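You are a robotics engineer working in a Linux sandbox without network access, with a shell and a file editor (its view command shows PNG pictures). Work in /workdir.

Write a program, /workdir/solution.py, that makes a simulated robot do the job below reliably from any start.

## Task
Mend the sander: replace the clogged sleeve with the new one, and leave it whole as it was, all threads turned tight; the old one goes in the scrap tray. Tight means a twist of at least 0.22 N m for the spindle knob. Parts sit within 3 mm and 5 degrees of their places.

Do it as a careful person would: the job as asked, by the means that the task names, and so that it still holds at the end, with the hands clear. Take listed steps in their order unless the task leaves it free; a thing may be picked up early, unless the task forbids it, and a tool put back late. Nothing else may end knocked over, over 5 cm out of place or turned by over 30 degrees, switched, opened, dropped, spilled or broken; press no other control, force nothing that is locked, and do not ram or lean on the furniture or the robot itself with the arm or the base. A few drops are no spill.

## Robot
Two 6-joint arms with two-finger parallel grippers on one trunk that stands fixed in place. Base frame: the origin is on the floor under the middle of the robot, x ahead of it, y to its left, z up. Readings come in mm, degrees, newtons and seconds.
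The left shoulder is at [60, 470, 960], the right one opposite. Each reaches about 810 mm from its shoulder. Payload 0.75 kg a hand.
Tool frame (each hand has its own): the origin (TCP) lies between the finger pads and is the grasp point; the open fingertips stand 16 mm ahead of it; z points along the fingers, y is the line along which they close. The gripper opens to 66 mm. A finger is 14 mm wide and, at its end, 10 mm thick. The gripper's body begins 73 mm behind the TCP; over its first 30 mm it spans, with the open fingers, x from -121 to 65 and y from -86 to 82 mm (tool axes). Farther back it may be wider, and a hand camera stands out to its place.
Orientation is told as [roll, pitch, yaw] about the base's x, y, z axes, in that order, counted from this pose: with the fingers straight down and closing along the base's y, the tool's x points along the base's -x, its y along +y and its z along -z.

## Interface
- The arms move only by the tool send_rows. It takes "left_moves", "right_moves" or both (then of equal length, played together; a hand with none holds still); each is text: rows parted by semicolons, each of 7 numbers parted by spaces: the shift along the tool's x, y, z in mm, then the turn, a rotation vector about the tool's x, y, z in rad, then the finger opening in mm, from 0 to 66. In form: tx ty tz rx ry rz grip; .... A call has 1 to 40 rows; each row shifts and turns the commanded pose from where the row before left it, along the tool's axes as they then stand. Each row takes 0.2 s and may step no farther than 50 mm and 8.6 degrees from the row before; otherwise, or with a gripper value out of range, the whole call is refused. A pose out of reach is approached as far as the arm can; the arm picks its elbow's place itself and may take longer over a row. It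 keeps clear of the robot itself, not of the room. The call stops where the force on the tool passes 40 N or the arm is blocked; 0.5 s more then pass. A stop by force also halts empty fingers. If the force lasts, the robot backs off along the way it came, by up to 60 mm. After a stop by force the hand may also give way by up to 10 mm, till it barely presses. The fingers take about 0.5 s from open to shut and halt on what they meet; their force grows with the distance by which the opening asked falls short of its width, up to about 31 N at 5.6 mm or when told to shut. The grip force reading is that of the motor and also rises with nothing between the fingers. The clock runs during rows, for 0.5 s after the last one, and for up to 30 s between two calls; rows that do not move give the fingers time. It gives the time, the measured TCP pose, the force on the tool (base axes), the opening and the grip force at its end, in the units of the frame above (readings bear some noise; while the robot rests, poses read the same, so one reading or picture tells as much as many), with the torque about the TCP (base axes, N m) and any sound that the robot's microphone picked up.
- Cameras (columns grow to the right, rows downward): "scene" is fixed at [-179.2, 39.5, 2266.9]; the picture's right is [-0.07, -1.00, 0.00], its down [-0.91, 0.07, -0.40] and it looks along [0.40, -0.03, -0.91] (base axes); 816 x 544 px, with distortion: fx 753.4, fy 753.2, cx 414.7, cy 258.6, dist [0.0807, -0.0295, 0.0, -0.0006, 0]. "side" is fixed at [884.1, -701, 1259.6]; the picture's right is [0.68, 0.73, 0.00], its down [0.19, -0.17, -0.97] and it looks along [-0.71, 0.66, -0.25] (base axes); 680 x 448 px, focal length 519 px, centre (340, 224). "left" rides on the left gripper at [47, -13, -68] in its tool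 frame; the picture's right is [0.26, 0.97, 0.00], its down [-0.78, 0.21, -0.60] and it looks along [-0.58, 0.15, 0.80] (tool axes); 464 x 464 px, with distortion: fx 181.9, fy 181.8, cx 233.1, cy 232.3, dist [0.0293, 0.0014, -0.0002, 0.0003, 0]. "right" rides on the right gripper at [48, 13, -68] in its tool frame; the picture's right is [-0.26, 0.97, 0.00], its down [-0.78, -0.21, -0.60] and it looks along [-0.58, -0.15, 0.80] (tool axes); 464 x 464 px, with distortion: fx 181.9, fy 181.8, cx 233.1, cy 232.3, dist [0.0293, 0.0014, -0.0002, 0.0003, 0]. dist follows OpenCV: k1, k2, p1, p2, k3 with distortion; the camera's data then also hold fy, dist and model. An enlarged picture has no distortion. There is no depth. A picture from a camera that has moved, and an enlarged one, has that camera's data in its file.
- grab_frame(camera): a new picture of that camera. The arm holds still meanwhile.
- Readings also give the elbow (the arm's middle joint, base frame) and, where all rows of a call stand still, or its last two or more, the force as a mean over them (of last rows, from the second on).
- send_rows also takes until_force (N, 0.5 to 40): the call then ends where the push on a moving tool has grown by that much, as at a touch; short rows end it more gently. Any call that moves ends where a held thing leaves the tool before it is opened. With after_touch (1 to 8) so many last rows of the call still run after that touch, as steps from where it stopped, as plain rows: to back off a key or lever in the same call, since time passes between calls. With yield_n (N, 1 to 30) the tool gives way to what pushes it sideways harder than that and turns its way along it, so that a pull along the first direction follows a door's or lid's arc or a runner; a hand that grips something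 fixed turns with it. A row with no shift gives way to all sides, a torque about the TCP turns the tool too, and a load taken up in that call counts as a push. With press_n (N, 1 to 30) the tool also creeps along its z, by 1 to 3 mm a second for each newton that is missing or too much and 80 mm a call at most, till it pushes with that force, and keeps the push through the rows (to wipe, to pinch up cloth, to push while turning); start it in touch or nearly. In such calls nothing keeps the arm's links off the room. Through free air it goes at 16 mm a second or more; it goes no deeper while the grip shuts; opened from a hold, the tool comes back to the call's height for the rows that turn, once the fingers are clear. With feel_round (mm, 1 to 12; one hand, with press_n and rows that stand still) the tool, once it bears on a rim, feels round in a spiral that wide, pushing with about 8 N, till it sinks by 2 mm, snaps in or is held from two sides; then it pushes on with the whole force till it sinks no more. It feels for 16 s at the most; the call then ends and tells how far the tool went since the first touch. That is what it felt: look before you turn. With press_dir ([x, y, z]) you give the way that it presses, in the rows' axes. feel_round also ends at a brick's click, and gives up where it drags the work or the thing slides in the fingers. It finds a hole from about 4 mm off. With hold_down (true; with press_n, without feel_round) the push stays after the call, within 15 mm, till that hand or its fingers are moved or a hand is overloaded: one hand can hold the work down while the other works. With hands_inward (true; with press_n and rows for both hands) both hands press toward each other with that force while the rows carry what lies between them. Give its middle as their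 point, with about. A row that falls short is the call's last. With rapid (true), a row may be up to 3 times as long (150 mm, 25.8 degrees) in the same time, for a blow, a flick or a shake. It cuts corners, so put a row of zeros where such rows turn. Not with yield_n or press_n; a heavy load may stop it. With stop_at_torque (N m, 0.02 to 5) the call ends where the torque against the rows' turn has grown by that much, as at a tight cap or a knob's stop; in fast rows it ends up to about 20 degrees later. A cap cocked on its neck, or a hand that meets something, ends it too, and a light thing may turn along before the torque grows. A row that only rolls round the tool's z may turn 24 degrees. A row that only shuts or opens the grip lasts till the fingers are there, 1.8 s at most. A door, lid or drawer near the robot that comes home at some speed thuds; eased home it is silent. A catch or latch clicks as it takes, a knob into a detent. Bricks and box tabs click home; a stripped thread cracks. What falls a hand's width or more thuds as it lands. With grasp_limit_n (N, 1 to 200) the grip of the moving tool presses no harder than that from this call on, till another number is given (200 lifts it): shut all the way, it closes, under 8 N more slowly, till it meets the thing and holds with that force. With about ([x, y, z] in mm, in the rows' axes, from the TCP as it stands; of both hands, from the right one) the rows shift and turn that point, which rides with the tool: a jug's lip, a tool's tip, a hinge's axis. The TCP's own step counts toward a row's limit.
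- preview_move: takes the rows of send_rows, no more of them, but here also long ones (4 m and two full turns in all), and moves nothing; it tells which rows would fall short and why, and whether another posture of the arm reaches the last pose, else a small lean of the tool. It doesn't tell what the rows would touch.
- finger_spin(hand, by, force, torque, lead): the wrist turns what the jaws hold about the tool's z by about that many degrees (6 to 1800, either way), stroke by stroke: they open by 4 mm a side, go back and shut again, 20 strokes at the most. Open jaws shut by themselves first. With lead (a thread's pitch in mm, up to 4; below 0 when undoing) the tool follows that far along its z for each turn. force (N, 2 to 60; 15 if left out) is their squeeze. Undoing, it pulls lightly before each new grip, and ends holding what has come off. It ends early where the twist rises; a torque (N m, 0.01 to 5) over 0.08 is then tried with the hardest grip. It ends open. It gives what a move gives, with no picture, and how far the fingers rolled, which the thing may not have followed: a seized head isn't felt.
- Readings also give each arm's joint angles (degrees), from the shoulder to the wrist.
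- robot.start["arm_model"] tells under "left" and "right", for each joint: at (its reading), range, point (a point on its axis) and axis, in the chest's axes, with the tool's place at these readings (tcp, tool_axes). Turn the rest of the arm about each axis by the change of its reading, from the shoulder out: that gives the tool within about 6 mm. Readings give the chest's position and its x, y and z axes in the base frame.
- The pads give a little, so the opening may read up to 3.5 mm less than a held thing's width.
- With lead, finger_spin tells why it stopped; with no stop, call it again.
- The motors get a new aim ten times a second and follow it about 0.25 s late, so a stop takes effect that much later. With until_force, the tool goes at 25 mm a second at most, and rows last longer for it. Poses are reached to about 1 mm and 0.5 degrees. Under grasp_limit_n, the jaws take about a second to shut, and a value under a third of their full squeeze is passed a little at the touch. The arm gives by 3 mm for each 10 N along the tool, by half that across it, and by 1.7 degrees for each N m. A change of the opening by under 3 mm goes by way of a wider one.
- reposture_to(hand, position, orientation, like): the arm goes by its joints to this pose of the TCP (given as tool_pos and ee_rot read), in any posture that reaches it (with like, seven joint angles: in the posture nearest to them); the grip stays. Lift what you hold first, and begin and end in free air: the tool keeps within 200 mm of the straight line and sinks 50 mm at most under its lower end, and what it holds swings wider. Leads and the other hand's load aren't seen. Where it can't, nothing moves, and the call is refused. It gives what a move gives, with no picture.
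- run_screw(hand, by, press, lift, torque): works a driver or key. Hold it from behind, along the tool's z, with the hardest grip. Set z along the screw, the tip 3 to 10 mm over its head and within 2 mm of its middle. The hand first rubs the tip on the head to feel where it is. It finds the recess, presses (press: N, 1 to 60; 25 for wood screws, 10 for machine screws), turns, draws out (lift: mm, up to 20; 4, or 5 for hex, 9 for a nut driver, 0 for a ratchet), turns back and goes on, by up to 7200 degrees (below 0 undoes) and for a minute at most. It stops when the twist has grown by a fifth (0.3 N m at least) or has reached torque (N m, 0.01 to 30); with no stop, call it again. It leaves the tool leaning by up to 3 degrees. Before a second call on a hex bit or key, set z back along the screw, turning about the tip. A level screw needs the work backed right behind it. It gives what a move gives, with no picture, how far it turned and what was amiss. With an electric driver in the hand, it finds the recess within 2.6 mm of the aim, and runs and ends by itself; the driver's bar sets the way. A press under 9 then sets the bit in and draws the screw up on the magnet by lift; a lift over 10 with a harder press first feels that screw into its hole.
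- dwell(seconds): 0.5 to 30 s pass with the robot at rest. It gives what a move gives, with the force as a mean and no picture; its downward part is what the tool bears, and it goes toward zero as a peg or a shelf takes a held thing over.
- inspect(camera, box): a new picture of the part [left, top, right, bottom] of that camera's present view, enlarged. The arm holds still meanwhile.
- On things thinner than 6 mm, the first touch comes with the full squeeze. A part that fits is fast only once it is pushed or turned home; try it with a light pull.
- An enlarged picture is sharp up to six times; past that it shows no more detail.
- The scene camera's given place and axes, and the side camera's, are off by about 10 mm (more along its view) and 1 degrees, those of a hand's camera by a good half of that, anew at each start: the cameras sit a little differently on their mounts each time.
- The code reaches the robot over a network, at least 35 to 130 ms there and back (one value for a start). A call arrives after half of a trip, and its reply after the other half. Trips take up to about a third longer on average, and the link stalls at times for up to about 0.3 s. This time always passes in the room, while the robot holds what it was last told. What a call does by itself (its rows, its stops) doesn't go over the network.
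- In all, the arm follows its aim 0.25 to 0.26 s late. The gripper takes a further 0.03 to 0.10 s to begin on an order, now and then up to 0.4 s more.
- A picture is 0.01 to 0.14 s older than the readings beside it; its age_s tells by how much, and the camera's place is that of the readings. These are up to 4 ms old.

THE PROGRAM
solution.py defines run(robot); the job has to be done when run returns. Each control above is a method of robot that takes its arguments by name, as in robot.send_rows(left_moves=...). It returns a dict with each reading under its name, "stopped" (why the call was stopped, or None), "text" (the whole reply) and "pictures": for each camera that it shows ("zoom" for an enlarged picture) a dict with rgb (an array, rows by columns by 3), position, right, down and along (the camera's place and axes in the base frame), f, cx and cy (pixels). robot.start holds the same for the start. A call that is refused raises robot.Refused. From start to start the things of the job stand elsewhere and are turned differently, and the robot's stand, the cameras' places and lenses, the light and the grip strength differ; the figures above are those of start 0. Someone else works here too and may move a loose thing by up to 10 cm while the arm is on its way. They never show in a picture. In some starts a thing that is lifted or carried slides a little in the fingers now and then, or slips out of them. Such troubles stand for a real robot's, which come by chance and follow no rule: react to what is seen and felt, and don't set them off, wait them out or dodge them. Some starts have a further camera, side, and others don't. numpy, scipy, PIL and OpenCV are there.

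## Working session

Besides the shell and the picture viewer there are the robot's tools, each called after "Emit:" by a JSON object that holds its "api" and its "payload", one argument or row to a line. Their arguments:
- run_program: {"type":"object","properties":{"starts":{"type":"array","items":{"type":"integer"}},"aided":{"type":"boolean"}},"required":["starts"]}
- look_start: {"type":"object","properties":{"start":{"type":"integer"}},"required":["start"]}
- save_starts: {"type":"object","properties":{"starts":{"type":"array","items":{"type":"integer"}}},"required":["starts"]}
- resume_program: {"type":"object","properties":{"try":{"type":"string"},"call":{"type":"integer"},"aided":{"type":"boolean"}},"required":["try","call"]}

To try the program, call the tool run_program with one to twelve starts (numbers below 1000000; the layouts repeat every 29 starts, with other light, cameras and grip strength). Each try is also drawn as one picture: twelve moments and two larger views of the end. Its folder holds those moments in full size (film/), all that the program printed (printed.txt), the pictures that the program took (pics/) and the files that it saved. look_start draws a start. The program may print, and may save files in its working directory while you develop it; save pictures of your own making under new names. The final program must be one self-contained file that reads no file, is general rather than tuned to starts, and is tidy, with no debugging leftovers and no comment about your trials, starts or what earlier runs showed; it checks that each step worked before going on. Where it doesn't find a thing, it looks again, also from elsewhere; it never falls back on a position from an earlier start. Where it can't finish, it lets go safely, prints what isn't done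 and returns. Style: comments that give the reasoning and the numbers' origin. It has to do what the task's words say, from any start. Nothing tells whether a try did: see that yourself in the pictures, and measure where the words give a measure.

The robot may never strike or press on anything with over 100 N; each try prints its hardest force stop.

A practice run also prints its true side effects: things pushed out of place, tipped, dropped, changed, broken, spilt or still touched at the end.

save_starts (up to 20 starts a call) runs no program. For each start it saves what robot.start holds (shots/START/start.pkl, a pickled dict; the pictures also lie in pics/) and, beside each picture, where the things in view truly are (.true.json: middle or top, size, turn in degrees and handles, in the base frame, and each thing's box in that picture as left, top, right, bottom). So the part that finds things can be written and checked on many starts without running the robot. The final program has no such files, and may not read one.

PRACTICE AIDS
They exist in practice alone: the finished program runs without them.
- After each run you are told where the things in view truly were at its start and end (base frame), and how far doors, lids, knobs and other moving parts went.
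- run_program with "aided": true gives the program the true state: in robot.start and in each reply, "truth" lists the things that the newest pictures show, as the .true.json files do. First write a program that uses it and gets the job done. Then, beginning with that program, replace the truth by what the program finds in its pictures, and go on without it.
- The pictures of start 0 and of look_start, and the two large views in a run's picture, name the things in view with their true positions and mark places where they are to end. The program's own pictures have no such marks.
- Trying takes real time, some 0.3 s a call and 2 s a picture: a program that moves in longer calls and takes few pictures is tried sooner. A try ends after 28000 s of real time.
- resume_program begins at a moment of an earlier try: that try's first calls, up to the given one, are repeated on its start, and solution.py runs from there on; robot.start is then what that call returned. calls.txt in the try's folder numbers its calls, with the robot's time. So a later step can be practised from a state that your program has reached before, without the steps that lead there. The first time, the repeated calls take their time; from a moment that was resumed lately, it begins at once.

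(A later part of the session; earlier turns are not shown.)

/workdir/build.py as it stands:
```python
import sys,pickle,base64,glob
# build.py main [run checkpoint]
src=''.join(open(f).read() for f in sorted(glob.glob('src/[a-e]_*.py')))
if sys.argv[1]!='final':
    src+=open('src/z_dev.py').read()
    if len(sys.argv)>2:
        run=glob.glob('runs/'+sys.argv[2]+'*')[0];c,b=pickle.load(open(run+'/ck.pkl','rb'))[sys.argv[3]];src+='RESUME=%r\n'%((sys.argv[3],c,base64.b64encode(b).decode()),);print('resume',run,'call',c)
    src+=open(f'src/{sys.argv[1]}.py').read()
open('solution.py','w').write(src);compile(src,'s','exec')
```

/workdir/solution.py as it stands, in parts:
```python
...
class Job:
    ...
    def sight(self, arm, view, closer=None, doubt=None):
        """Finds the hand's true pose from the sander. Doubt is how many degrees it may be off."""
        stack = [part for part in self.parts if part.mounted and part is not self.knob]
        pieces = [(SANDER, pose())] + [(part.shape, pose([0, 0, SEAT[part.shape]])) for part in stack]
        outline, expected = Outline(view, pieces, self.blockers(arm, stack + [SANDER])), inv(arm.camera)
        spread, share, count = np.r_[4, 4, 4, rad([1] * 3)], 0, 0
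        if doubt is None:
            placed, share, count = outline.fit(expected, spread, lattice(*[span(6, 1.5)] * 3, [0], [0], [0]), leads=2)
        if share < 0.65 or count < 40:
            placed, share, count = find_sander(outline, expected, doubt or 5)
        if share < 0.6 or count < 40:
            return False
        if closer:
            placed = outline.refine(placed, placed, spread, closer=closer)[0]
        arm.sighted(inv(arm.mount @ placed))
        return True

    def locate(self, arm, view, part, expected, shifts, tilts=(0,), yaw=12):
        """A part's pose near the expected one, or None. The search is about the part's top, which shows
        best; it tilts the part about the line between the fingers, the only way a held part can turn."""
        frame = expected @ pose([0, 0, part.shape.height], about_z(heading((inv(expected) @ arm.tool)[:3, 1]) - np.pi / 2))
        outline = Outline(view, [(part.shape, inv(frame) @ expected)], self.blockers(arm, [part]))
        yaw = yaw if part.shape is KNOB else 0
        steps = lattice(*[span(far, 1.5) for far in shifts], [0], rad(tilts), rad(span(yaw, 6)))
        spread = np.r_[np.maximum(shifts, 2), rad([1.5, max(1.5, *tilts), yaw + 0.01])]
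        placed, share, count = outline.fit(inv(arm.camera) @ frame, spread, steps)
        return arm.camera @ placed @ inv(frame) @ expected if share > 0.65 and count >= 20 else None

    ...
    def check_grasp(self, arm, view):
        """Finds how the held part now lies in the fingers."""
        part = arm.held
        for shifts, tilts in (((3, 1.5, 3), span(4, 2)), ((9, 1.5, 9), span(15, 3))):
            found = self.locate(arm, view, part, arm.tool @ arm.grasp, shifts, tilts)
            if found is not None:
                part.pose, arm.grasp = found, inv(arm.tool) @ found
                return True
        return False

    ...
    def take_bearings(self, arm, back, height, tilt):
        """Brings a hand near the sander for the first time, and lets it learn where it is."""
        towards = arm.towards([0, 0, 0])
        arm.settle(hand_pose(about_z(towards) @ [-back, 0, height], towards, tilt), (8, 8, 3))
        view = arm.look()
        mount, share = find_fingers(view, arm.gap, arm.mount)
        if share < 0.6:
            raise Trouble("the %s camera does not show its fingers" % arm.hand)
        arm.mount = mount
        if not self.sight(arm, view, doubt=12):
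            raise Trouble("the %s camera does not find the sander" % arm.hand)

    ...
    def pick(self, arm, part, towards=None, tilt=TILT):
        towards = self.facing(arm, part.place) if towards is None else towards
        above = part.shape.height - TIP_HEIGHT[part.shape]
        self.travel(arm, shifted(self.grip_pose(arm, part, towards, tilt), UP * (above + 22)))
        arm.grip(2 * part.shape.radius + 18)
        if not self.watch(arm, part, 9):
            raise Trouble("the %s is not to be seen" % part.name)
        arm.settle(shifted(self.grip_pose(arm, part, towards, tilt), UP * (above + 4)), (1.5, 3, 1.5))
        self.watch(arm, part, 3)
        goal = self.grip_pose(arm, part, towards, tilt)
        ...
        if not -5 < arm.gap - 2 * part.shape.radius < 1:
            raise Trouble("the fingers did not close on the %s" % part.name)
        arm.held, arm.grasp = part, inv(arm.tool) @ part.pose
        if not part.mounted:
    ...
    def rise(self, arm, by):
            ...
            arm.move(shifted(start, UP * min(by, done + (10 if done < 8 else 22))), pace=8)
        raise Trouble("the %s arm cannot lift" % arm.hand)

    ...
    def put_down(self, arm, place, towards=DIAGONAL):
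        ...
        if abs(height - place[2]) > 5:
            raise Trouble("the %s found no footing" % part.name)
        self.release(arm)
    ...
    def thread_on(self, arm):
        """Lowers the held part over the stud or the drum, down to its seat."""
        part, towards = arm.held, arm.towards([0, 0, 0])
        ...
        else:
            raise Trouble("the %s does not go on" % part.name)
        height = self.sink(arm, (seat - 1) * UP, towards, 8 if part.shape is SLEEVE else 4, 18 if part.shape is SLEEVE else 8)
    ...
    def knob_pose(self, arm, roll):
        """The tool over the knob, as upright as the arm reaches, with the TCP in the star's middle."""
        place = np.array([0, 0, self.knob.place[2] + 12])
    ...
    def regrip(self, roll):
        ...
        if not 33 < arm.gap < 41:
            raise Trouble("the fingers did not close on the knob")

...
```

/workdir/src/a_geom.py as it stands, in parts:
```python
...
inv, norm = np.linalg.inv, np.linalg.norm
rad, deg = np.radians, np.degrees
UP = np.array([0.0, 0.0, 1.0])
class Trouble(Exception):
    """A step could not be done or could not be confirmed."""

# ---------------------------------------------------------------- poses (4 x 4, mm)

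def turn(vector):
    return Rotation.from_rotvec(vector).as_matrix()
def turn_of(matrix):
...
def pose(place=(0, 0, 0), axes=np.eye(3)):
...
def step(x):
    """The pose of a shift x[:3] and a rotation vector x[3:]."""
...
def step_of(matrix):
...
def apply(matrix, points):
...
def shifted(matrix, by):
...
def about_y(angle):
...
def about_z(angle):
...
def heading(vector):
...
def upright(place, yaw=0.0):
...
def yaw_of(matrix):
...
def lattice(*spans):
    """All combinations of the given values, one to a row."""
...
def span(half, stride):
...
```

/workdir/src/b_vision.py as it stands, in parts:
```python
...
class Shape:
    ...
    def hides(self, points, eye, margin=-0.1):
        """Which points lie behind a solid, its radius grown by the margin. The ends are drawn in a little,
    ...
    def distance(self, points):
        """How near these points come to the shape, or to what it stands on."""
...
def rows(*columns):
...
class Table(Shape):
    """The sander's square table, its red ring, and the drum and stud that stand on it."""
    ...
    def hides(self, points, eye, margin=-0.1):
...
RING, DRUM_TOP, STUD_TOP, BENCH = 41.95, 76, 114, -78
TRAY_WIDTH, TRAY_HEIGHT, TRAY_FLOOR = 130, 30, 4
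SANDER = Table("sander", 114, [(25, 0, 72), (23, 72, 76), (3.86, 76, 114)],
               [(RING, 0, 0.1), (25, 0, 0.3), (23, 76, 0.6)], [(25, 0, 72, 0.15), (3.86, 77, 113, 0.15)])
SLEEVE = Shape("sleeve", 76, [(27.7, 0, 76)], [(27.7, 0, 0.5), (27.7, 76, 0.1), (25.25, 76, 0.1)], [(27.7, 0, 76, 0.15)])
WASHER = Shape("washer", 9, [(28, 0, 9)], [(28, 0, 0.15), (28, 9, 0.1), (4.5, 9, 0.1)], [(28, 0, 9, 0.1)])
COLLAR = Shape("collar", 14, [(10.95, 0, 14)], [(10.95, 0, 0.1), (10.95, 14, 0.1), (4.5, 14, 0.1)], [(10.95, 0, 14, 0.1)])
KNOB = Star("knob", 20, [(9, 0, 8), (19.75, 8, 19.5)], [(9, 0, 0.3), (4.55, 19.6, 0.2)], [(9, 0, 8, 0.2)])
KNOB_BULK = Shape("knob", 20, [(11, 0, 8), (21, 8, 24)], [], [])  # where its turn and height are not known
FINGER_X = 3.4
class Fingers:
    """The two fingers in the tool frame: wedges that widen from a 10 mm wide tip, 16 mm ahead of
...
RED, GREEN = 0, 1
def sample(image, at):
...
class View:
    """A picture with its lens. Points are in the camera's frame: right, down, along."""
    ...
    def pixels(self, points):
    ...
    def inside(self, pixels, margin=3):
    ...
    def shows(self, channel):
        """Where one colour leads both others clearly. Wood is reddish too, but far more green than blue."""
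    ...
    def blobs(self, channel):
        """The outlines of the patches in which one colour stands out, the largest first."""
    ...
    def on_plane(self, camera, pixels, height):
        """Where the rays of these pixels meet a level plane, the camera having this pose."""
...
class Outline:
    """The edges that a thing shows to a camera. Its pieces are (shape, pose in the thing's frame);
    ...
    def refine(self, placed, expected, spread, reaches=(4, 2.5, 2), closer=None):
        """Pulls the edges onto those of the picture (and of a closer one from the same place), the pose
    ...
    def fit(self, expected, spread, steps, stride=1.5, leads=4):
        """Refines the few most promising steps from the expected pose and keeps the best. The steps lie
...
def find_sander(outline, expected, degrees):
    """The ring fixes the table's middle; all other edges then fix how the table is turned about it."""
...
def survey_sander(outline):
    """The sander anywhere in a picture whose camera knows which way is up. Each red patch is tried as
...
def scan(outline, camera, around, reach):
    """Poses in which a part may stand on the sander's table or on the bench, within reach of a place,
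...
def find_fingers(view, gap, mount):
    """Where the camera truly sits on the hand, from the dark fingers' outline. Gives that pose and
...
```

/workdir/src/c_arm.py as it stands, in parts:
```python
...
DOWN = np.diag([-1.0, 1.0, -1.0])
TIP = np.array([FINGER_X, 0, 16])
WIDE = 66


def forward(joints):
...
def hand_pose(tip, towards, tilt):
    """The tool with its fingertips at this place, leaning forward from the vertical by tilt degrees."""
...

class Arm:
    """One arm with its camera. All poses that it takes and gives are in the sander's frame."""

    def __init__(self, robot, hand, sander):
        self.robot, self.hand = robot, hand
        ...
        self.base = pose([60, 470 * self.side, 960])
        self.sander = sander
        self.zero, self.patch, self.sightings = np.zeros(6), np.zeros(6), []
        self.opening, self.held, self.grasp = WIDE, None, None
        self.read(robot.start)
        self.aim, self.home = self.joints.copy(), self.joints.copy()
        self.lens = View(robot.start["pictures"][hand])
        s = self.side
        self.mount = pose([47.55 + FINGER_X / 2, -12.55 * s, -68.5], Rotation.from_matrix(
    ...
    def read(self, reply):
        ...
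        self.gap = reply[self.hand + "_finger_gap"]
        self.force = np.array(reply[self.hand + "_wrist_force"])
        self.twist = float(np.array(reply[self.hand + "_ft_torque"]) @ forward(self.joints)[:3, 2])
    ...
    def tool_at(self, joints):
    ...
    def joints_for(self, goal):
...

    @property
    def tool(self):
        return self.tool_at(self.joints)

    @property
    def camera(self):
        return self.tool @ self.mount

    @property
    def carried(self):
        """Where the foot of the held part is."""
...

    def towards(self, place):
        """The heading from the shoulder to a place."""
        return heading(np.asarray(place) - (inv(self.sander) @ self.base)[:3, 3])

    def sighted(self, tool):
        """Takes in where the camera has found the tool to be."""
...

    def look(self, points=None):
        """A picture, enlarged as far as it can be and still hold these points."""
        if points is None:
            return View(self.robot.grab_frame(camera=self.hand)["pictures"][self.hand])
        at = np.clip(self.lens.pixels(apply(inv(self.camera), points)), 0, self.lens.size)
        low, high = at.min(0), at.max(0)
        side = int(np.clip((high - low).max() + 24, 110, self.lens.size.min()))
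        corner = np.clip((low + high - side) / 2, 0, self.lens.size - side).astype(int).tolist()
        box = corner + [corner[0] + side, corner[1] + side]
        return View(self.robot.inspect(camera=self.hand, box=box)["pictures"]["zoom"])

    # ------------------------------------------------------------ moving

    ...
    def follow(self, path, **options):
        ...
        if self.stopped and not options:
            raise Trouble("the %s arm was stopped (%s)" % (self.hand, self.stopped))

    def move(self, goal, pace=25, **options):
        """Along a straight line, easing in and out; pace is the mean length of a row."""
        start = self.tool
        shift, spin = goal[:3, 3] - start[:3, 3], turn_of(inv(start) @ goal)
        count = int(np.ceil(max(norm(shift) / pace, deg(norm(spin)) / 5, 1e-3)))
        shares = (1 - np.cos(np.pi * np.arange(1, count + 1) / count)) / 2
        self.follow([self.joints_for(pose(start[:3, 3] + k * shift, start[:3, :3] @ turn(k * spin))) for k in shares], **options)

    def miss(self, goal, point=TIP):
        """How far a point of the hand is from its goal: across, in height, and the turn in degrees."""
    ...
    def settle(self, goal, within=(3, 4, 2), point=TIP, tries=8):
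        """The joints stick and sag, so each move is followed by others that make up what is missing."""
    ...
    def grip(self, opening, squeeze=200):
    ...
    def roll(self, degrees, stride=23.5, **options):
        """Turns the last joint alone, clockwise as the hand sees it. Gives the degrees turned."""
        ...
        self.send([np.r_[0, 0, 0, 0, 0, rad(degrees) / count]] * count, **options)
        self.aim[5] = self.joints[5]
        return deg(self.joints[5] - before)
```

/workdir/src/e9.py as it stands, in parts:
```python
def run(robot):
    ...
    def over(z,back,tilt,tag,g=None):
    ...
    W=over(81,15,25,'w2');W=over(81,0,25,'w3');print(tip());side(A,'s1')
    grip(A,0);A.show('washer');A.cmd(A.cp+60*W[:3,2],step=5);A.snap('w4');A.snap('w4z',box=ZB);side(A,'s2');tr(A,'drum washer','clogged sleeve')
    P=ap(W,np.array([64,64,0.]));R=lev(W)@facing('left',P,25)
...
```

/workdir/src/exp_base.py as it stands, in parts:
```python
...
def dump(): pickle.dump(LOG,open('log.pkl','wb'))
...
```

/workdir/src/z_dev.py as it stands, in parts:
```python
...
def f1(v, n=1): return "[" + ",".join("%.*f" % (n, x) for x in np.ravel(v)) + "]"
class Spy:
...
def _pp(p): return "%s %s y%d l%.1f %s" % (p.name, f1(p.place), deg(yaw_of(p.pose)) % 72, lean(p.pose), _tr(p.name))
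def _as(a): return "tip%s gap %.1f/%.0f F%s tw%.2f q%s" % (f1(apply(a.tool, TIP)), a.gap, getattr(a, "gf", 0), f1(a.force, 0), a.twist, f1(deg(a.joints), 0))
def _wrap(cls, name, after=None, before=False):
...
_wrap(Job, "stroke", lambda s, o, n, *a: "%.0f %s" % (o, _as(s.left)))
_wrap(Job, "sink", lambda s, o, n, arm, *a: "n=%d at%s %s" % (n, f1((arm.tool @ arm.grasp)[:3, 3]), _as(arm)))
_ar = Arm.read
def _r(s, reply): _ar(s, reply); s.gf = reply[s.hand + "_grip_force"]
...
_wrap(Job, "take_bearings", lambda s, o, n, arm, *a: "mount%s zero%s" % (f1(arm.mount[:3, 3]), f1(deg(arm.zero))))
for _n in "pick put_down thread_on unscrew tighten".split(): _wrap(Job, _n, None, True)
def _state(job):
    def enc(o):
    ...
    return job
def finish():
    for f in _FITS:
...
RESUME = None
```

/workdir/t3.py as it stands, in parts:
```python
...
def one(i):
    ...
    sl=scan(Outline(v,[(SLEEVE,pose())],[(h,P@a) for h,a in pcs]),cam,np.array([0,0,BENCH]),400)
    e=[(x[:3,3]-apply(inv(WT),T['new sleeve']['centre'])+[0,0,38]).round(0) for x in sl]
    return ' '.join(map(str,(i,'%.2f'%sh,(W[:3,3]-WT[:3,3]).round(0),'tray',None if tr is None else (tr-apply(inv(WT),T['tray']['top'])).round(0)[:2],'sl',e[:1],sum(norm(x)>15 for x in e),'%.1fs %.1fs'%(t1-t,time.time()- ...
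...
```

```bash
cd /workdir && python - <<'EOF'
s=open('src/c_arm.py').read()
s=s.replace('''WIDE = 66
''','''WIDE = 66
REST = rad([0, -19, 91, 0, 109, 0])
''')
s=s.replace('''class Arm:
''','''def hand_points(opening):
    """Points on the fingers and on the box that holds the gripper's body, in the tool frame."""
    points = [lattice(np.linspace(-121, 65, 16), np.linspace(-86, 86, 15), [-73, -103])]
    for back in np.linspace(0, 89, 12):
        sides = opening / 2 + np.array([0, max(10, 1.1 + 0.47 * back)])
        points.append(lattice(FINGER_X + np.linspace(-7 - 0.36 * back, 7 + 0.18 * back, 4), np.r_[sides, -sides], [16 - back]))
    return np.vstack(points)


class Camera:
    def __init__(self, robot, name):
        self.robot, self.name = robot, name
        self.lens = View(robot.start["pictures"][name])

    def look(self, points=None):
        """A picture, enlarged as far as it can be and still hold these points (in the camera's frame)."""
        if points is None:
            return View(self.robot.grab_frame(camera=self.name)["pictures"][self.name])
        size = self.lens.size
        at = np.clip(self.lens.pixels(points), 0, size)
        low, high = at.min(0), at.max(0)
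        extent = (size * np.clip(((high - low + 24) / size).max(), 0.24, 1)).astype(int)
        corner = np.clip((low + high - extent) / 2, 0, size - extent).astype(int)
        return View(self.robot.inspect(camera=self.name, box=np.r_[corner, corner + extent].tolist())["pictures"]["zoom"])


class Arm:
''')
s=s.replace("def __init__(self, robot, hand, sander):","def __init__(self, robot, hand):").replace("        self.sander = sander\n","        self.sander = pose()\n")
s=s.replace('''        self.aim, self.home = self.joints.copy(), self.joints.copy()
        self.lens = View(robot.start["pictures"][hand])
''','''        self.aim = self.joints.copy()
        self.eye = Camera(robot, hand)
''')
a=s.index('    def look(self, points=None):\n        """A picture, enlarged as far as it can be and still hold these points."""');b=s.index('    # ------------------------------------------------------------ moving')
s=s[:a]+'''    def look(self, points=None):
        return self.eye.look(None if points is None else apply(inv(self.camera), points))

    def strain(self, tool):
        """How badly a pose suits the joints: a stretched elbow, a straight wrist, a joint near its end."""
        q = deg(self.joints_for(tool))
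        excess = np.array([45 - q[2], q[1] - 60, 30 - q[4], q[4] - 115, abs(q[3]) - 65, abs(q[5]) - 150])
        return (np.maximum(excess, 0) ** 2).sum() / 25 + 1000 * (q[2] < 20)

'''+s[b:]
s=s.replace('''        self.force = np.array(reply[self.hand + "_wrist_force"])''','''        self.force = self.sander[:3, :3].T @ reply[self.hand + "_wrist_force"]''')
s=s.replace('''    def towards(self, place):
        """The heading from the shoulder to a place."""
        return heading(np.asarray(place) - (inv(self.sander) @ self.base)[:3, 3])
''','''    @property
    def shoulder(self):
        return (inv(self.sander) @ self.base)[:3, 3]

    def towards(self, place):
        """The heading from the shoulder to a place."""
        return heading(place - self.shoulder)
''')
s=s.replace('''        shift, spin = goal[:3, 3] - start[:3, 3], turn_of(inv(start) @ goal)
        count = int(np.ceil(max(norm(shift) / pace, deg(norm(spin)) / 5, 1e-3)))
''','''        way = step_of(inv(start) @ goal)
        count = int(np.ceil(max(norm(way[:3]) / pace, deg(norm(way[3:])) / 5, 1e-3)))
''').replace("self.joints_for(pose(start[:3, 3] + k * shift, start[:3, :3] @ turn(k * spin)))","self.joints_for(start @ step(k * way))")
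s=s.replace('raise Trouble("the %s arm was stopped','raise Mishap("the %s arm was stopped')
open('src/c_arm.py','w').write(s)
s=open('src/a_geom.py').read()
s=s.replace('''

# ---------------------------------------------------------------- poses''','''

class Mishap(Trouble):
    """A trouble after which it is worth looking around and trying again."""


# ---------------------------------------------------------------- poses''')
open('src/a_geom.py','w').write(s)
EOF
cat > src/d_job.py <<'EOF'


# ---------------------------------------------------------------- the job

SEAT = {SLEEVE: 0, WASHER: 77, COLLAR: 86, KNOB: 100}
SPOT = {SLEEVE: (-63, -63, 0), WASHER: (-63, 63, 0), COLLAR: (-72, -2, 0), KNOB: (6, 72, 0)}
TIP_HEIGHT = {SLEEVE: 44, WASHER: 1, COLLAR: 1.5, KNOB: 4}
SQUEEZE = {SLEEVE: 10, WASHER: 200, COLLAR: 200, KNOB: 200}
STIFFNESS = 0.7
CLEAR = STUD_TOP + 16
HOVER = 18
SPINDLE, TABLE, TRAY = "spindle", "table", "tray"


class Part:
    def __init__(self, name, shape, mounted=True):
        self.name, self.shape, self.mounted = name, shape, mounted
        self.pose = pose([0, 0, SEAT[shape]]) if mounted else None
        self.doubt = 6

    @property
    def place(self):
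        return self.pose[:3, 3]

    @property
    def opening(self):
        return min(WIDE, 2 * self.shape.radius + 16)

    def corners(self, margin):
        return apply(self.pose, cage(self.shape.radius + margin, -margin, self.shape.height + margin))


def cage(radius, low, high):
    """Points on the two rims of a cylinder."""
    a = np.arange(16) * np.pi / 8
    return np.vstack([rows(radius * np.cos(a), radius * np.sin(a), z) for z in (low, high)])


class Job:
    def __init__(self, robot):
        self.left, self.right, self.scene = Arm(robot, "left"), Arm(robot, "right"), Camera(robot, "scene")
        self.old, self.new = Part("clogged sleeve", SLEEVE), Part("new sleeve", SLEEVE, False)
        self.washer, self.collar, self.knob = Part("washer", WASHER), Part("collar", COLLAR), Part("knob", KNOB)
        self.parts = [self.old, self.washer, self.collar, self.knob, self.new]
        self.overview = self.tray = None

    # ------------------------------------------------------------ looking

    def stack(self):
        """The sander with all that is on its spindle, as pieces of one outline."""
        return [(SANDER, pose())] + [(KNOB_BULK, pose([0, 0, part.place[2]])) if part is self.knob else
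                                     (part.shape, pose([0, 0, SEAT[part.shape]])) for part in self.parts if part.mounted]

    def things(self, spared):
        """The shapes and poses of the sander and of all parts whose place is known."""
        for arm in (self.left, self.right):
            if arm.held:
                arm.held.pose = arm.tool @ arm.grasp
        return [(SANDER, pose())] * (SANDER not in spared) + [
            (part.shape, part.pose) for part in self.parts if part not in spared and part.pose is not None]

    def blockers(self, camera, spared):
        """All that may stand in a camera's way, in its frame."""
        fingers = [(Fingers(arm.gap), arm.tool) for arm in (self.left, self.right)]
        return [(shape, inv(camera) @ at) for shape, at in self.things(spared) + fingers]

    def sight(self, arm, view, closer=None, doubt=None):
        """Finds the hand's true pose from the sander. Doubt is how many degrees it may be off."""
        spared = [SANDER] + [part for part in self.parts if part.mounted]
        outline, expected = Outline(view, self.stack(), self.blockers(arm.camera, spared)), inv(arm.camera)
        spread, share, count = np.r_[4, 4, 4, rad([1] * 3)], 0, 0
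        if doubt is None:
            placed, share, count = outline.fit(expected, spread, lattice(*[span(6, 1.5)] * 3, [0], [0], [0]), leads=2)
        if share < 0.65 or count < 40:
            placed, share, count = find_sander(outline, expected, doubt or 5)
        if share < 0.6 or count < 40:
            return False
        if closer:
            placed = outline.refine(placed, placed, spread, closer=closer)[0]
        arm.sighted(inv(arm.mount @ placed))
        return True

    def locate(self, arm, view, part, expected, shifts, tilts=(0,), yaw=12):
        """A part's pose near the expected one, or None. The search is about the part's top, which shows
        best; it tilts the part about the line between the fingers, the only way a held part can turn."""
        frame = expected @ upright([0, 0, part.shape.height], heading((inv(expected) @ arm.tool)[:3, 1]) - np.pi / 2)
        outline = Outline(view, [(part.shape, inv(frame) @ expected)], self.blockers(arm.camera, [part]))
        yaw = yaw if part.shape is KNOB else 0
        steps = lattice(*[span(far, 1.5) for far in shifts], [0], rad(tilts), rad(span(yaw, 6)))
        spread = np.r_[np.maximum(shifts, 2), rad([1.5, max(1.5, *tilts), yaw + 0.01])]
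        placed, share, count = outline.fit(inv(arm.camera) @ frame, spread, steps)
        return arm.camera @ placed @ inv(frame) @ expected if share > 0.68 and count >= 20 else None

    def spot(self, arm, view, part):
        """Finds a part that stands near where it is thought to be."""
        shifts = (part.doubt, part.doubt, max(3, part.doubt / 2))
        found = self.locate(arm, view, part, upright(part.place, yaw_of(part.pose)), shifts, yaw=36)
        if found is not None:
            part.pose, part.doubt = found, 6
        return found is not None

    def check_grasp(self, arm, view):
        """Finds how the held part now lies in the fingers."""
        part = arm.held
        for shifts, tilts in (((3, 1.5, 3), span(4, 2)), ((9, 1.5, 9), span(15, 3))):
            found = self.locate(arm, view, part, arm.tool @ arm.grasp, shifts, tilts)
            if found is not None:
                part.pose, arm.grasp = found, inv(arm.tool) @ found
                return True
        return False

    def watch(self, arm, part):
        """Looks at the sander and, closer, at a part, and brings the poses of hand and part up to date."""
        if part is arm.held:
            if arm.gap < 2 * part.shape.radius - 8:
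                raise Mishap("the %s has left the fingers" % part.name)
            part.pose = arm.tool @ arm.grasp
        close = arm.look(part.corners(part.doubt))
        if norm(arm.tool[:2, 3]) < 200:
            self.sight(arm, arm.look(), close)
        if not (self.check_grasp(arm, close) if part is arm.held else self.spot(arm, close, part)):
            raise Mishap("the %s is not where it should be" % part.name)

    def survey(self):
        """Finds the sander from the scene camera; if the arms hide it, they swing outward."""
        for swing in (0, 20, 40):
            for arm in (self.left, self.right) if swing else ():
                arm.settle(arm.tool_at(REST + [rad(swing) * arm.side, 0, 0, 0, 0, 0]), (20, 20, 10))
            for eye in (self.scene, self.left.eye, self.right.eye):
                view = eye.look()
                placed = survey_sander(Outline(view, self.stack()))
                if placed is not None:
                    sander = view.told @ placed
                    self.left.sander = self.right.sander = upright(sander[:3, 3], yaw_of(sander))
                    self.overview = inv(sander) @ self.scene.lens.told
                    return
        raise Trouble("the sander is nowhere to be seen")

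    def take_bearings(self, arm):
        """Brings a hand near the sander for the first time, and lets it learn where it is."""
        towards = arm.towards([0, 0, 0])
        for back, height, tilt in ((90, 180, 18), (150, 190, 22), (120, 210, 28)):
            back += max(0, norm(arm.shoulder[:2]) - 560)
            self.travel(arm, hand_pose(about_z(towards) @ [-back, 0, height], towards, tilt), (8, 8, 3))
            view = arm.look()
            mount, share = find_fingers(view, arm.gap, arm.mount)
            if share > 0.6:
                arm.mount = mount
                if self.sight(arm, view, doubt=12):
                    return
        raise Trouble("the %s camera does not find the sander" % arm.hand)

    def viewpoints(self, arm, around):
        """Cameras, with their poses, from which to look for something; arms move as the list goes on."""
        yield self.scene, self.overview
        if arm.sightings:
            yield arm.eye, arm.camera
        self.rest(arm)
        yield self.scene, self.overview
        self.call_up(arm)
        for swing in rad([0, 35, -35]):
            towards = arm.towards(around) + swing
            views = [hand_pose(np.r_[around[:2], 0] + about_z(towards) @ [-back, 0, 150], towards, 15) for back in (70, 120, 170, 220)]
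            self.travel(arm, min(views, key=arm.strain), (10, 10, 5))
            self.sight(arm, arm.look())
            yield arm.eye, arm.camera

    def search(self, arm, part):
        """Looks for a part whose place is not known, or no longer is."""
        last = None if part.pose is None else part.place
        part.pose, part.mounted = None, False
        for eye, camera in self.viewpoints(arm, arm.shoulder / 3 if last is None else last):
            leads = [] if last is None else [(last, 140)]
            if part is self.new:
                wide = eye.look()
                places = [wide.on_plane(camera, blob.mean(0), BENCH + 35) for blob in wide.blobs(RED)]
                leads = [(place, 35) for place in places if 100 < norm(place[:2]) < 600][:6] + leads
            for around, reach in leads:
                view = eye.look(apply(inv(camera), np.r_[around[:2], 0] + cage(reach + 30, BENCH, 40)))
                for found in scan(Outline(view, [(part.shape, pose())], self.blockers(camera, [])), camera, around, reach):
                    if self.plausible(part, found, view, camera):
                        part.pose, part.doubt = found, 18
                        return
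        part.pose = None if last is None else pose(last)
        raise Trouble("the %s is nowhere to be seen" % part.name)

    def plausible(self, part, found, view, camera):
        """A find must not lie in another thing, and a sleeve's waist must have its colour: red when new."""
        middle = apply(found, [[0, 0, 1]])
        if any(shape.distance(apply(inv(at), middle)) < part.shape.radius - 6 for shape, at in self.things([]) if found[2, 3] > -20 or shape is not SANDER):
            return False
        if part.shape is not SLEEVE:
            return True
        way = heading(apply(inv(found), camera[:3, 3]))
        a, z = lattice(way + rad(span(40, 10)), [25, 35, 45]).T
        waist = view.pixels(apply(inv(camera) @ found, rows(SLEEVE.radius * np.cos(a), SLEEVE.radius * np.sin(a), z)))
        return (sample(view.shows(RED).astype(np.float32), waist).mean() > 0.35) == (part is self.new)

    def find_tray(self):
        arm = self.right
        for eye, camera in self.viewpoints(arm, arm.shoulder / 2 if self.tray is None else self.tray):
            found = find_tray(eye.look(), camera)
            if found is not None:
                self.tray = found
                return
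        raise Trouble("the scrap tray is nowhere to be seen")

    # ------------------------------------------------------------ planning

    def room(self, points, spared=(), tips=0):
        """How near these points come to each known thing. The first `tips` may be near the table."""
        upper = points[tips:]
        table = np.hypot(norm(np.maximum(abs(upper[:, :2]) - Table.HALF, 0), axis=1), np.maximum(upper[:, 2], 0)).min()
        return np.array([table] + [shape.distance(apply(inv(at), points)) for shape, at in self.things(spared)])

    def awkwardness(self, arm, part, tool, place):
        """The cost of holding a part at a place with the tool in this pose, and of lifting it from there."""
        on_spindle = norm(place[:2]) < 10
        lift = CLEAR - place[2] if on_spindle else max(0, -place[2]) + 45
        swing = (heading(tool[:3, 1]) - np.pi / 2 - arm.towards(place) + np.pi) % (2 * np.pi) - np.pi
        cost = arm.strain(tool) + arm.strain(shifted(tool, UP * lift)) + (swing / rad(25)) ** 2
        if cost > 1000 or on_spindle:
            return cost
        room = self.room(apply(tool, hand_points(part.opening)), [part], 32)
        return cost + (np.maximum(20 - room, 0) ** 2).sum() / 9 + 1000 * (room.min() < 3)

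    def grip_pose(self, part, towards, tilt):
        if part.shape is KNOB:
            towards += (yaw_of(part.pose) + np.pi / 2 - towards + rad(18)) % rad(36) - rad(18)
        tool = hand_pose(apply(part.pose, [0, 0, TIP_HEIGHT[part.shape] + 6 * np.sin(rad(tilt))]), towards, tilt)
        return shifted(tool, about_z(towards) @ [8 * np.sin(rad(tilt)) * (part.shape is SLEEVE), 0, 0])

    def carry_pose(self, grasp, place, towards):
        """The tool's pose that stands a part, so grasped, upright at a place, the hand heading as told."""
        return upright(place, towards + np.pi / 2 - heading(inv(grasp)[:3, 1])) @ inv(grasp)

    def best_heading(self, arm, part, grasp, place):
        """The least cost of holding a part at a place, and the heading that has it."""
        return min((self.awkwardness(arm, part, self.carry_pose(grasp, place, towards), place), towards)
                   for towards in arm.towards(place) + rad(span(70, 10)))

    def plan(self, arm, part, destination):
        """Cost, heading and tilt of the best grip. The tilt must suit the destination too, since the part
        has to stay upright; steep grips are the surest, and leaning ones reach the farthest."""
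        plans = []
        for tilt in range(20, 57, 6):
            grips = [self.grip_pose(part, towards, tilt) for towards in arm.towards(part.place) + rad(span(90, 10))]
            cost, towards = min((self.awkwardness(arm, part, grip, part.place), heading(grip[:3, 1]) - np.pi / 2) for grip in grips)
            later = self.best_heading(arm, part, inv(grips[0]) @ part.pose, destination)[0]
            plans.append((cost + later + ((tilt - 20) / 10) ** 2, towards, tilt))
        return min(plans)

    # ------------------------------------------------------------ moving about

    def travel(self, arm, goal, within=(3, 4, 2)):
        """Goes up, across and down, no higher than it takes to pass everything by 14 mm."""
        start, body = arm.tool, hand_points(arm.opening or arm.gap)
        if arm.held:
            body = np.vstack([body, apply(arm.grasp, cage(arm.held.shape.radius, 0, arm.held.shape.height))])
        if (arm.miss(goal)[[0, 2]] > [12, 8]).any():
            lows = [apply(end, body)[:, 2].min() for end in (start, goal)]
            for height in np.arange(min(*lows, CLEAR), CLEAR + 20, 8):
                first, last = [shifted(end, UP * max(0, height - low)) for end, low in zip((start, goal), lows)]
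                way = step_of(inv(first) @ last)
                shares = np.linspace(0, 1, int(norm(way[:3]) / 12) + 4)
                if all(self.room(apply(first @ step(k * way), body), [arm.held]).min() > 14 for k in shares):
                    break
            if first[2, 3] > start[2, 3] + 3:
                arm.settle(first, (6, 4, 4))
            arm.settle(last, (6, 6, 4))
        if not arm.settle(goal, within) and (arm.miss(goal) > [15, 15, 8]).any():
            raise Mishap("the %s arm does not get where it is sent" % arm.hand)

    def rest(self, arm):
        if abs(arm.joints - REST).max() > rad(10):
            self.travel(arm, arm.tool_at(REST), (20, 20, 10))

    def call_up(self, arm):
        """Makes an arm ready for work at the sander; there is room there for one only."""
        self.rest(self.right if arm is self.left else self.left)
        if not arm.sightings:
            if self.left.sightings:
                arm.sander = self.left.sander
            self.take_bearings(arm)

    def rise(self, arm, start, by):
        """Straight up from a pose, in stretches short enough to make up for the joints' drift."""
        for _ in range(int(by / 15) + 8):
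            done = arm.tool[2, 3] - start[2, 3]
            if done > by - 4:
                return
            arm.move(shifted(start, UP * min(by, done + (10 if done < 8 else 22))), pace=8)
            if arm.force[2] < -20:
                break
        raise Mishap("the %s arm cannot lift" % arm.hand)

    def lower(self, arm, height, towards, over=None, stride=4.0, push=7):
        """Lowers the held part, over a place or else as the spindle guides it, to a height or till it is
        borne with `push` newtons, which are then taken off again. Gives the height reached."""
        free, lag = min(arm.force[2], 3), 0
        while arm.force[2] - free < push and lag < 15 + push / STIFFNESS and arm.carried[2] > height + 0.7:
            before = arm.carried
            by = min(stride, before[2] - height + 1)
            aside = before[:2] + 0.4 * (arm.force - np.clip(arm.force, -2.5, 2.5))[:2] if over is None else over[:2]
            arm.move(self.carry_pose(arm.grasp, [*aside, before[2] - by], towards))
            lag = max(0, lag + by - (before - arm.carried)[2])
        reached, load = arm.carried[2], arm.force[2] - free
        if load > 5:
            arm.move(shifted(arm.tool, UP * min(lag, (load - 2) / STIFFNESS)))
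        return reached

    # ------------------------------------------------------------ picking and placing

    def pick(self, arm, part, destination):
        _, towards, tilt = self.plan(arm, part, destination)
        above = part.shape.height - TIP_HEIGHT[part.shape]
        self.travel(arm, shifted(self.grip_pose(part, towards, tilt), UP * (above + 22)))
        if abs(arm.opening - part.opening) > 3:
            arm.grip(part.opening)
        self.watch(arm, part)
        cost, towards, tilt = self.plan(arm, part, destination)
        if cost > 1000:
            raise Mishap("the %s cannot be reached" % part.name)
        arm.settle(shifted(self.grip_pose(part, towards, tilt), UP * (above + 12)), (5, 10, 3))
        arm.settle(shifted(self.grip_pose(part, towards, tilt), UP * (above + 4)), (1.5, 3, 1.5))
        self.watch(arm, part)
        goal = self.grip_pose(part, towards, tilt)
        arm.settle(shifted(goal, UP * 4), (1.5, 2.5, 1.5))
        arm.settle(goal, (1.2, 4 if part.shape is SLEEVE else 1.3, 1.5))
        arm.grip(0, SQUEEZE[part.shape])
        if not -5 < arm.gap - 2 * part.shape.radius < 1:
            raise Mishap("the fingers did not close on the %s" % part.name)
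        arm.held, arm.grasp = part, inv(arm.tool) @ part.pose
        mounted, part.mounted = part.mounted, False
        self.rise(arm, arm.tool, CLEAR - part.place[2] if mounted else HOVER + 2)
        self.watch(arm, part)

    def release(self, arm):
        """Lets go, centres the fingers again, since they spring aside when freed, and draws them off."""
        part, start = arm.held, arm.tool
        part.pose = start @ arm.grasp
        arm.grip(part.opening)
        arm.held = arm.grasp = None
        arm.settle(shifted(start, UP * 2), (2.5, 8, 3), tries=3)
        self.rise(arm, start, part.shape.height - TIP_HEIGHT[part.shape] + 20)

    def put_down(self, arm, place, doubt):
        """Stands the held part on a surface whose height is known to within doubt."""
        part = arm.held
        towards = self.best_heading(arm, part, arm.grasp, place)[1]
        self.travel(arm, self.carry_pose(arm.grasp, place + UP * (HOVER if place[2] > -20 else TRAY_HEIGHT + HOVER), towards))
        self.watch(arm, part)
        if place is self.tray:
            self.check_tray(arm)
        arm.settle(self.carry_pose(arm.grasp, place + UP * (doubt + 6), towards), (2, 3, 1.5))
        for push in (7, 12):
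            height = self.lower(arm, place[2] - doubt, towards, place, push=push)
            if height < place[2] + doubt + 1.5:
                break
        else:
            raise Mishap("the %s found no footing" % part.name)
        self.release(arm)
        part.pose = upright([*part.place[:2], height], yaw_of(part.pose))
        self.watch(arm, part)

    def check_tray(self, arm):
        """Someone may have moved the tray: the floor all round the place for the sleeve must be green."""
        view, floor = arm.look(), self.tray + np.vstack([cage(radius, 0, 0)[:16] for radius in (15, 28, 40)])
        points = apply(inv(arm.camera), floor)
        seen = view.inside(view.pixels(points))
        for shape, at in self.blockers(arm.camera, []):
            seen &= ~shape.hides(apply(inv(at), points), inv(at)[:3, 3], 3)
        if seen.sum() > 5 and sample(view.shows(GREEN).astype(np.float32), view.pixels(points[seen])).mean() < 0.85:
            self.tray = None
            raise Mishap("the scrap tray is not under the hand")

    def feel_in(self, arm, entry, towards):
        """Steers the held part's bore onto the spindle. Where it lands on the end instead, it is slid
        about with a light push: first to where the pictures put the middle, then in a spiral round that."""
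        free = min(arm.force[2], 3)
        for k in range(24):
            height, load = arm.carried[2], arm.force[2] - free
            if height < entry - 3.5:
                return True
            if k % 4 == 3:
                self.watch(arm, arm.held)
            aside = about_z(1.1 * k) @ [np.clip((k - 9) / 8, 0, 1.5), 0, 0]
            arm.move(self.carry_pose(arm.grasp, aside + UP * (arm.carried[2] - np.clip((6 - load) / 1.5, -3, 2.5)), towards))
        return False

    def thread_on(self, arm):
        """Lowers the held part over the stud or the drum, down to its seat."""
        part = arm.held
        entry = DRUM_TOP if part.shape is SLEEVE else STUD_TOP
        seat = SEAT[part.shape] + (THREAD if part.shape is KNOB else 0)
        towards = self.best_heading(arm, part, arm.grasp, UP * seat)[1]
        self.travel(arm, self.carry_pose(arm.grasp, CLEAR * UP, towards))
        for height, within in ((entry + 11, (1.5, 3, 1)), (entry + 5, (0.8, 2, 1))):
            self.watch(arm, part)
            arm.settle(self.carry_pose(arm.grasp, height * UP, towards), within, arm.grasp[:3, 3])
        self.watch(arm, part)
        if not self.feel_in(arm, entry, towards):
            raise Mishap("the %s does not go on" % part.name)
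        for push in (7, 11, 15):
            self.lower(arm, seat, towards, stride=8 if part.shape is SLEEVE else 5, push=push)
            self.watch(arm, part)
            if part.place[2] < seat + 1.5:
                break
        else:
            raise Mishap("the %s does not go down" % part.name)
        self.release(arm)
        part.pose = upright([0, 0, seat], yaw_of(part.pose))
        self.watch(arm, part)

    def whereabouts(self, part):
        """Which of the three kinds of place the part is at, if any."""
        if any(arm.held is part for arm in (self.left, self.right)) or part.pose is None:
            return None
        if norm(part.place[:2]) < 3 and part.place[2] < SEAT[part.shape] + 2.5 + THREAD * (part.shape is KNOB):
            return SPINDLE
        if self.tray is not None and norm((part.place - self.tray)[:2]) < TRAY_WIDTH / 2 and part.place[2] < BENCH + 20:
            return TRAY
        return TABLE if norm(part.place - SPOT[part.shape]) < 12 else None

    def carry(self, part, goal):
        """Takes a part one leg of its way. The left arm serves the spindle and the right one the tray;
        what one cannot reach, the other first brings to its spot on the table."""
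        spot = np.array(SPOT[part.shape], float)
        last = self.right if goal is TRAY else self.left
        if goal is TRAY and self.tray is None:
            self.find_tray()
        if part.pose is None:
            self.search(self.right, part)
        destination = {TRAY: self.tray, TABLE: spot, SPINDLE: UP * SEAT[part.shape]}[goal]
        arm = next((arm for arm in (self.left, self.right) if arm.held), None)
        if arm is None:
            arms = [last, self.left if last is self.right else self.right]
            if part.mounted:
                arms = [self.left]
            elif part.place[2] < -20:
                arms.sort(key=lambda arm: part.place[1] * -arm.side)
            arm = next((arm for arm in arms if self.plan(arm, part, destination if arm is last else spot)[0] < 1000), None)
            if arm is None:
                raise Trouble("neither arm can take the %s" % part.name)
            self.call_up(arm)
            self.busy = arm
            self.pick(arm, part, destination if arm is last else spot)
        if arm is not last or goal is TABLE:
            self.put_down(arm, spot, 1)
        elif goal is TRAY:
            self.put_down(arm, self.tray, 10)
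        else:
            self.thread_on(arm)

    def recover(self, arm, part):
        """After a mishap: draws back, and finds out whether the part is still held or where it is."""
        if arm.held and arm.gap > 2 * part.shape.radius - 6:
            self.rise(arm, arm.tool, max(10, CLEAR - part.place[2]) if norm(part.place[:2]) < 15 else 25)
            if self.check_grasp(arm, arm.look(part.corners(10))):
                return
        if arm.opening < part.opening - 3:
            arm.grip(part.opening)
        arm.held = arm.grasp = None
        self.rise(arm, arm.tool, 30)
        self.search(arm, part)

    def bring(self, part, goal):
        for _ in range(8):
            try:
                self.carry(part, goal)
            except Mishap as mishap:
                print("Trying again:", mishap)
                self.recover(self.busy, part)
            part.mounted = self.whereabouts(part) is SPINDLE
            if self.whereabouts(part) is goal:
                return
        raise Trouble("the %s does not get to the %s" % (part.name, goal))

    # ------------------------------------------------------------ the knob

    def knob_pose(self, roll):
        """The tool over the knob, as upright as the arm reaches, with the TCP in the star's middle."""
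        arm, place = self.left, UP * (self.knob.place[2] + 12)
        for tilt in np.arange(0, 15, 0.5):
            axes = about_z(arm.towards(place)) @ about_y(-rad(tilt)) @ DOWN
            if arm.joints_for(pose(place, axes))[2] > rad(30):
                break
        return pose(place, axes @ about_z(rad(roll)))

    def reach_for_knob(self):
        arm, knob = self.left, self.knob
        towards = arm.towards([0, 0, 0])
        self.call_up(arm)
        self.travel(arm, hand_pose(UP * (knob.place[2] + 42), towards, 18))
        arm.grip(56)
        self.watch(arm, knob)
        arm.settle(hand_pose(UP * (knob.place[2] + 18), towards, 12), (2, 3, 2))
        self.watch(arm, knob)
        arm.settle(self.knob_pose(0), (1.5, 3, 1.5))
        self.watch(arm, knob)

    def take_knob(self, roll):
        """Rolls the open hand to about this angle, so that a lobe points straight at a finger, and grips."""
        arm = self.left
        roll += (deg(arm.towards([0, 0, 0]) - yaw_of(self.knob.pose)) + 90 - roll + 18) % 36 - 18
        arm.roll(roll - deg(turn_of(inv(self.knob_pose(0)) @ arm.tool @ upright([0, 0, 0], -arm.joints[5]))[2] + arm.joints[5]))
        arm.settle(self.knob_pose(roll), (1.5, 3, 2), np.zeros(3), 4)
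        arm.grip(0, SQUEEZE[KNOB])
        if not 33 < arm.gap < 41:
            raise Mishap("the fingers did not close on the knob")

    def stroke(self, degrees, **options):
        turned = self.left.roll(degrees, **options)
        self.knob.pose = upright(self.knob.place + UP * -PITCH * turned / 360, yaw_of(self.knob.pose) - rad(turned))
        return turned

    def free_knob(self):
        """Opens the fingers and measures the knob's height over its seat."""
        self.left.grip(54)
        self.watch(self.left, self.knob)
        return self.knob.place[2] - SEAT[KNOB]

    def leave_knob(self):
        arm = self.left
        arm.roll(-deg(arm.joints[5]))
        arm.settle(hand_pose(UP * (self.knob.place[2] + 36), arm.towards([0, 0, 0]), 18))

    def unscrew(self):
        """Turns the knob back till it has stopped rising for two strokes: it then lies loose on the stud."""
        self.reach_for_knob()
        heights = []
        while len(heights) < 3 or heights[-1] - heights[-3] > 0.7 or heights[-1] < THREAD - 1.5:
            if len(heights) > 16:
                raise Trouble("the knob does not come loose")
            self.take_knob(144)
            self.stroke(-288)
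            heights.append(self.free_knob())
        self.leave_knob()

    def tighten(self):
        arm = self.left
        self.reach_for_knob()
        height = self.knob.place[2] - SEAT[KNOB]
        for _ in range(16):
            self.take_knob(-144)
            if height > THREAD - 1.5:
                arm.move(shifted(arm.tool, -5 * UP))
            if height > 1.8:
                self.stroke(288, stride=18, stop_at_torque=0.25)
            else:
                self.stroke(288, stride=3, stop_at_torque=0.15)
            if arm.stopped:
                for k in range(14):
                    self.stroke(1.5)
                    if abs(arm.twist) > 0.4:
                        break
                height = self.free_knob()
                break
            height = self.free_knob()
        self.leave_knob()


PITCH, THREAD = 1.25, 7.4
EOF
python - <<'EOF'
s=open('/workdir/src/c_arm.py').read()
s=s.replace('''    points = [lattice(np.linspace(-121, 65, 16), np.linspace(-86, 86, 15), [-73, -103])]
''','''    points = []
''').replace('''[16 - back]))
    return np.vstack(points)''','''[16 - back]))
    return np.vstack(points + [lattice(np.linspace(-121, 65, 16), np.linspace(-86, 86, 15), [-73, -103])])''')
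s=s.replace('''        self.aim[5] = self.joints[5]
''','''        self.aim[5] = self.joints[5] if self.stopped else self.aim[5] + rad(degrees)
''')
open('/workdir/src/c_arm.py','w').write(s)
s=open('/workdir/src/z_dev.py').read()
a=s.index('_wrap(Job, "sink"');b=s.index('_ar = Arm.read')
s=s[:a]+'''_wrap(Job, "lower", lambda s, o, n, arm, *a: "n=%d %.1f at%s %s" % (n, o, f1(arm.carried), _as(arm)))
_wrap(Job, "feel_in", lambda s, o, n, arm, *a: "%s n=%d at%s %s" % (o, n, f1(arm.carried), _as(arm)))
_wrap(Job, "search", lambda s, o, n, arm, p: "n=%d %s" % (n, _pp(p)))
_wrap(Job, "find_tray", lambda s, o, n: "n=%d %s" % (n, f1(s.tray)))
_wrap(Job, "plan", lambda s, o, n, arm, p, *a: "%s cost %.1f heading %.0f (%.0f) tilt %d" % (arm.hand, o[0], deg(o[1]), deg(arm.towards(p.place)), o[2]))
_mi = Trouble.__init__
def _m(s, *a): _mi(s, *a); T("!!!", type(s).__name__, *a)
Trouble.__init__ = _m
'''+s[b:]
s=s.replace('"pick put_down thread_on unscrew tighten"','"pick put_down thread_on unscrew tighten recover rest"')
a=s.index('def _state(job)');b=s.index('def finish')
s=s[:a]+'''import io as _io
_SHAPES = dict(SLEEVE=SLEEVE, WASHER=WASHER, COLLAR=COLLAR, KNOB=KNOB, Job=Job, Arm=Arm, Part=Part, Camera=Camera, View=View)
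class _P(pickle.Pickler):
    def persistent_id(s, o):
        if isinstance(o, Spy): return "robot"
        if isinstance(o, np.ndarray) and o.size > 5000: return "none"
        return next((k for k, v in _SHAPES.items() if v is o), None)
_CK = {}
def checkpoint(job, name):
    b = _io.BytesIO(); _P(b).dump(job); _CK[name] = (_ST["calls"], b.getvalue()); T("CHECKPOINT", name, "zero", f1(deg(job.left.zero)), f1(deg(job.right.zero)))
def restore(robot, blob):
    class U(pickle.Unpickler):
        def persistent_load(s, k): return robot if k == "robot" else _SHAPES.get(k)
    return U(_io.BytesIO(_b64.b64decode(blob))).load()
'''+s[b:]
open('/workdir/src/z_dev.py','w').write(s)
EOF
cat > src/m1.py <<'EOF'
def run(robot):
    robot=Spy(robot)
    if RESUME: job=restore(robot,RESUME[2]);_ST['calls']=RESUME[1]
    else: job=Job(robot)
    def look(): job.survey();job.find_tray();job.search(job.right,job.new)
    steps=[('look',look),('unscrew',job.unscrew),('pk',lambda:job.bring(job.knob,TABLE)),('pc',lambda:job.bring(job.collar,TABLE)),('pw',lambda:job.bring(job.washer,TABLE)),('ps',lambda:job.bring(job.old,TRAY)),
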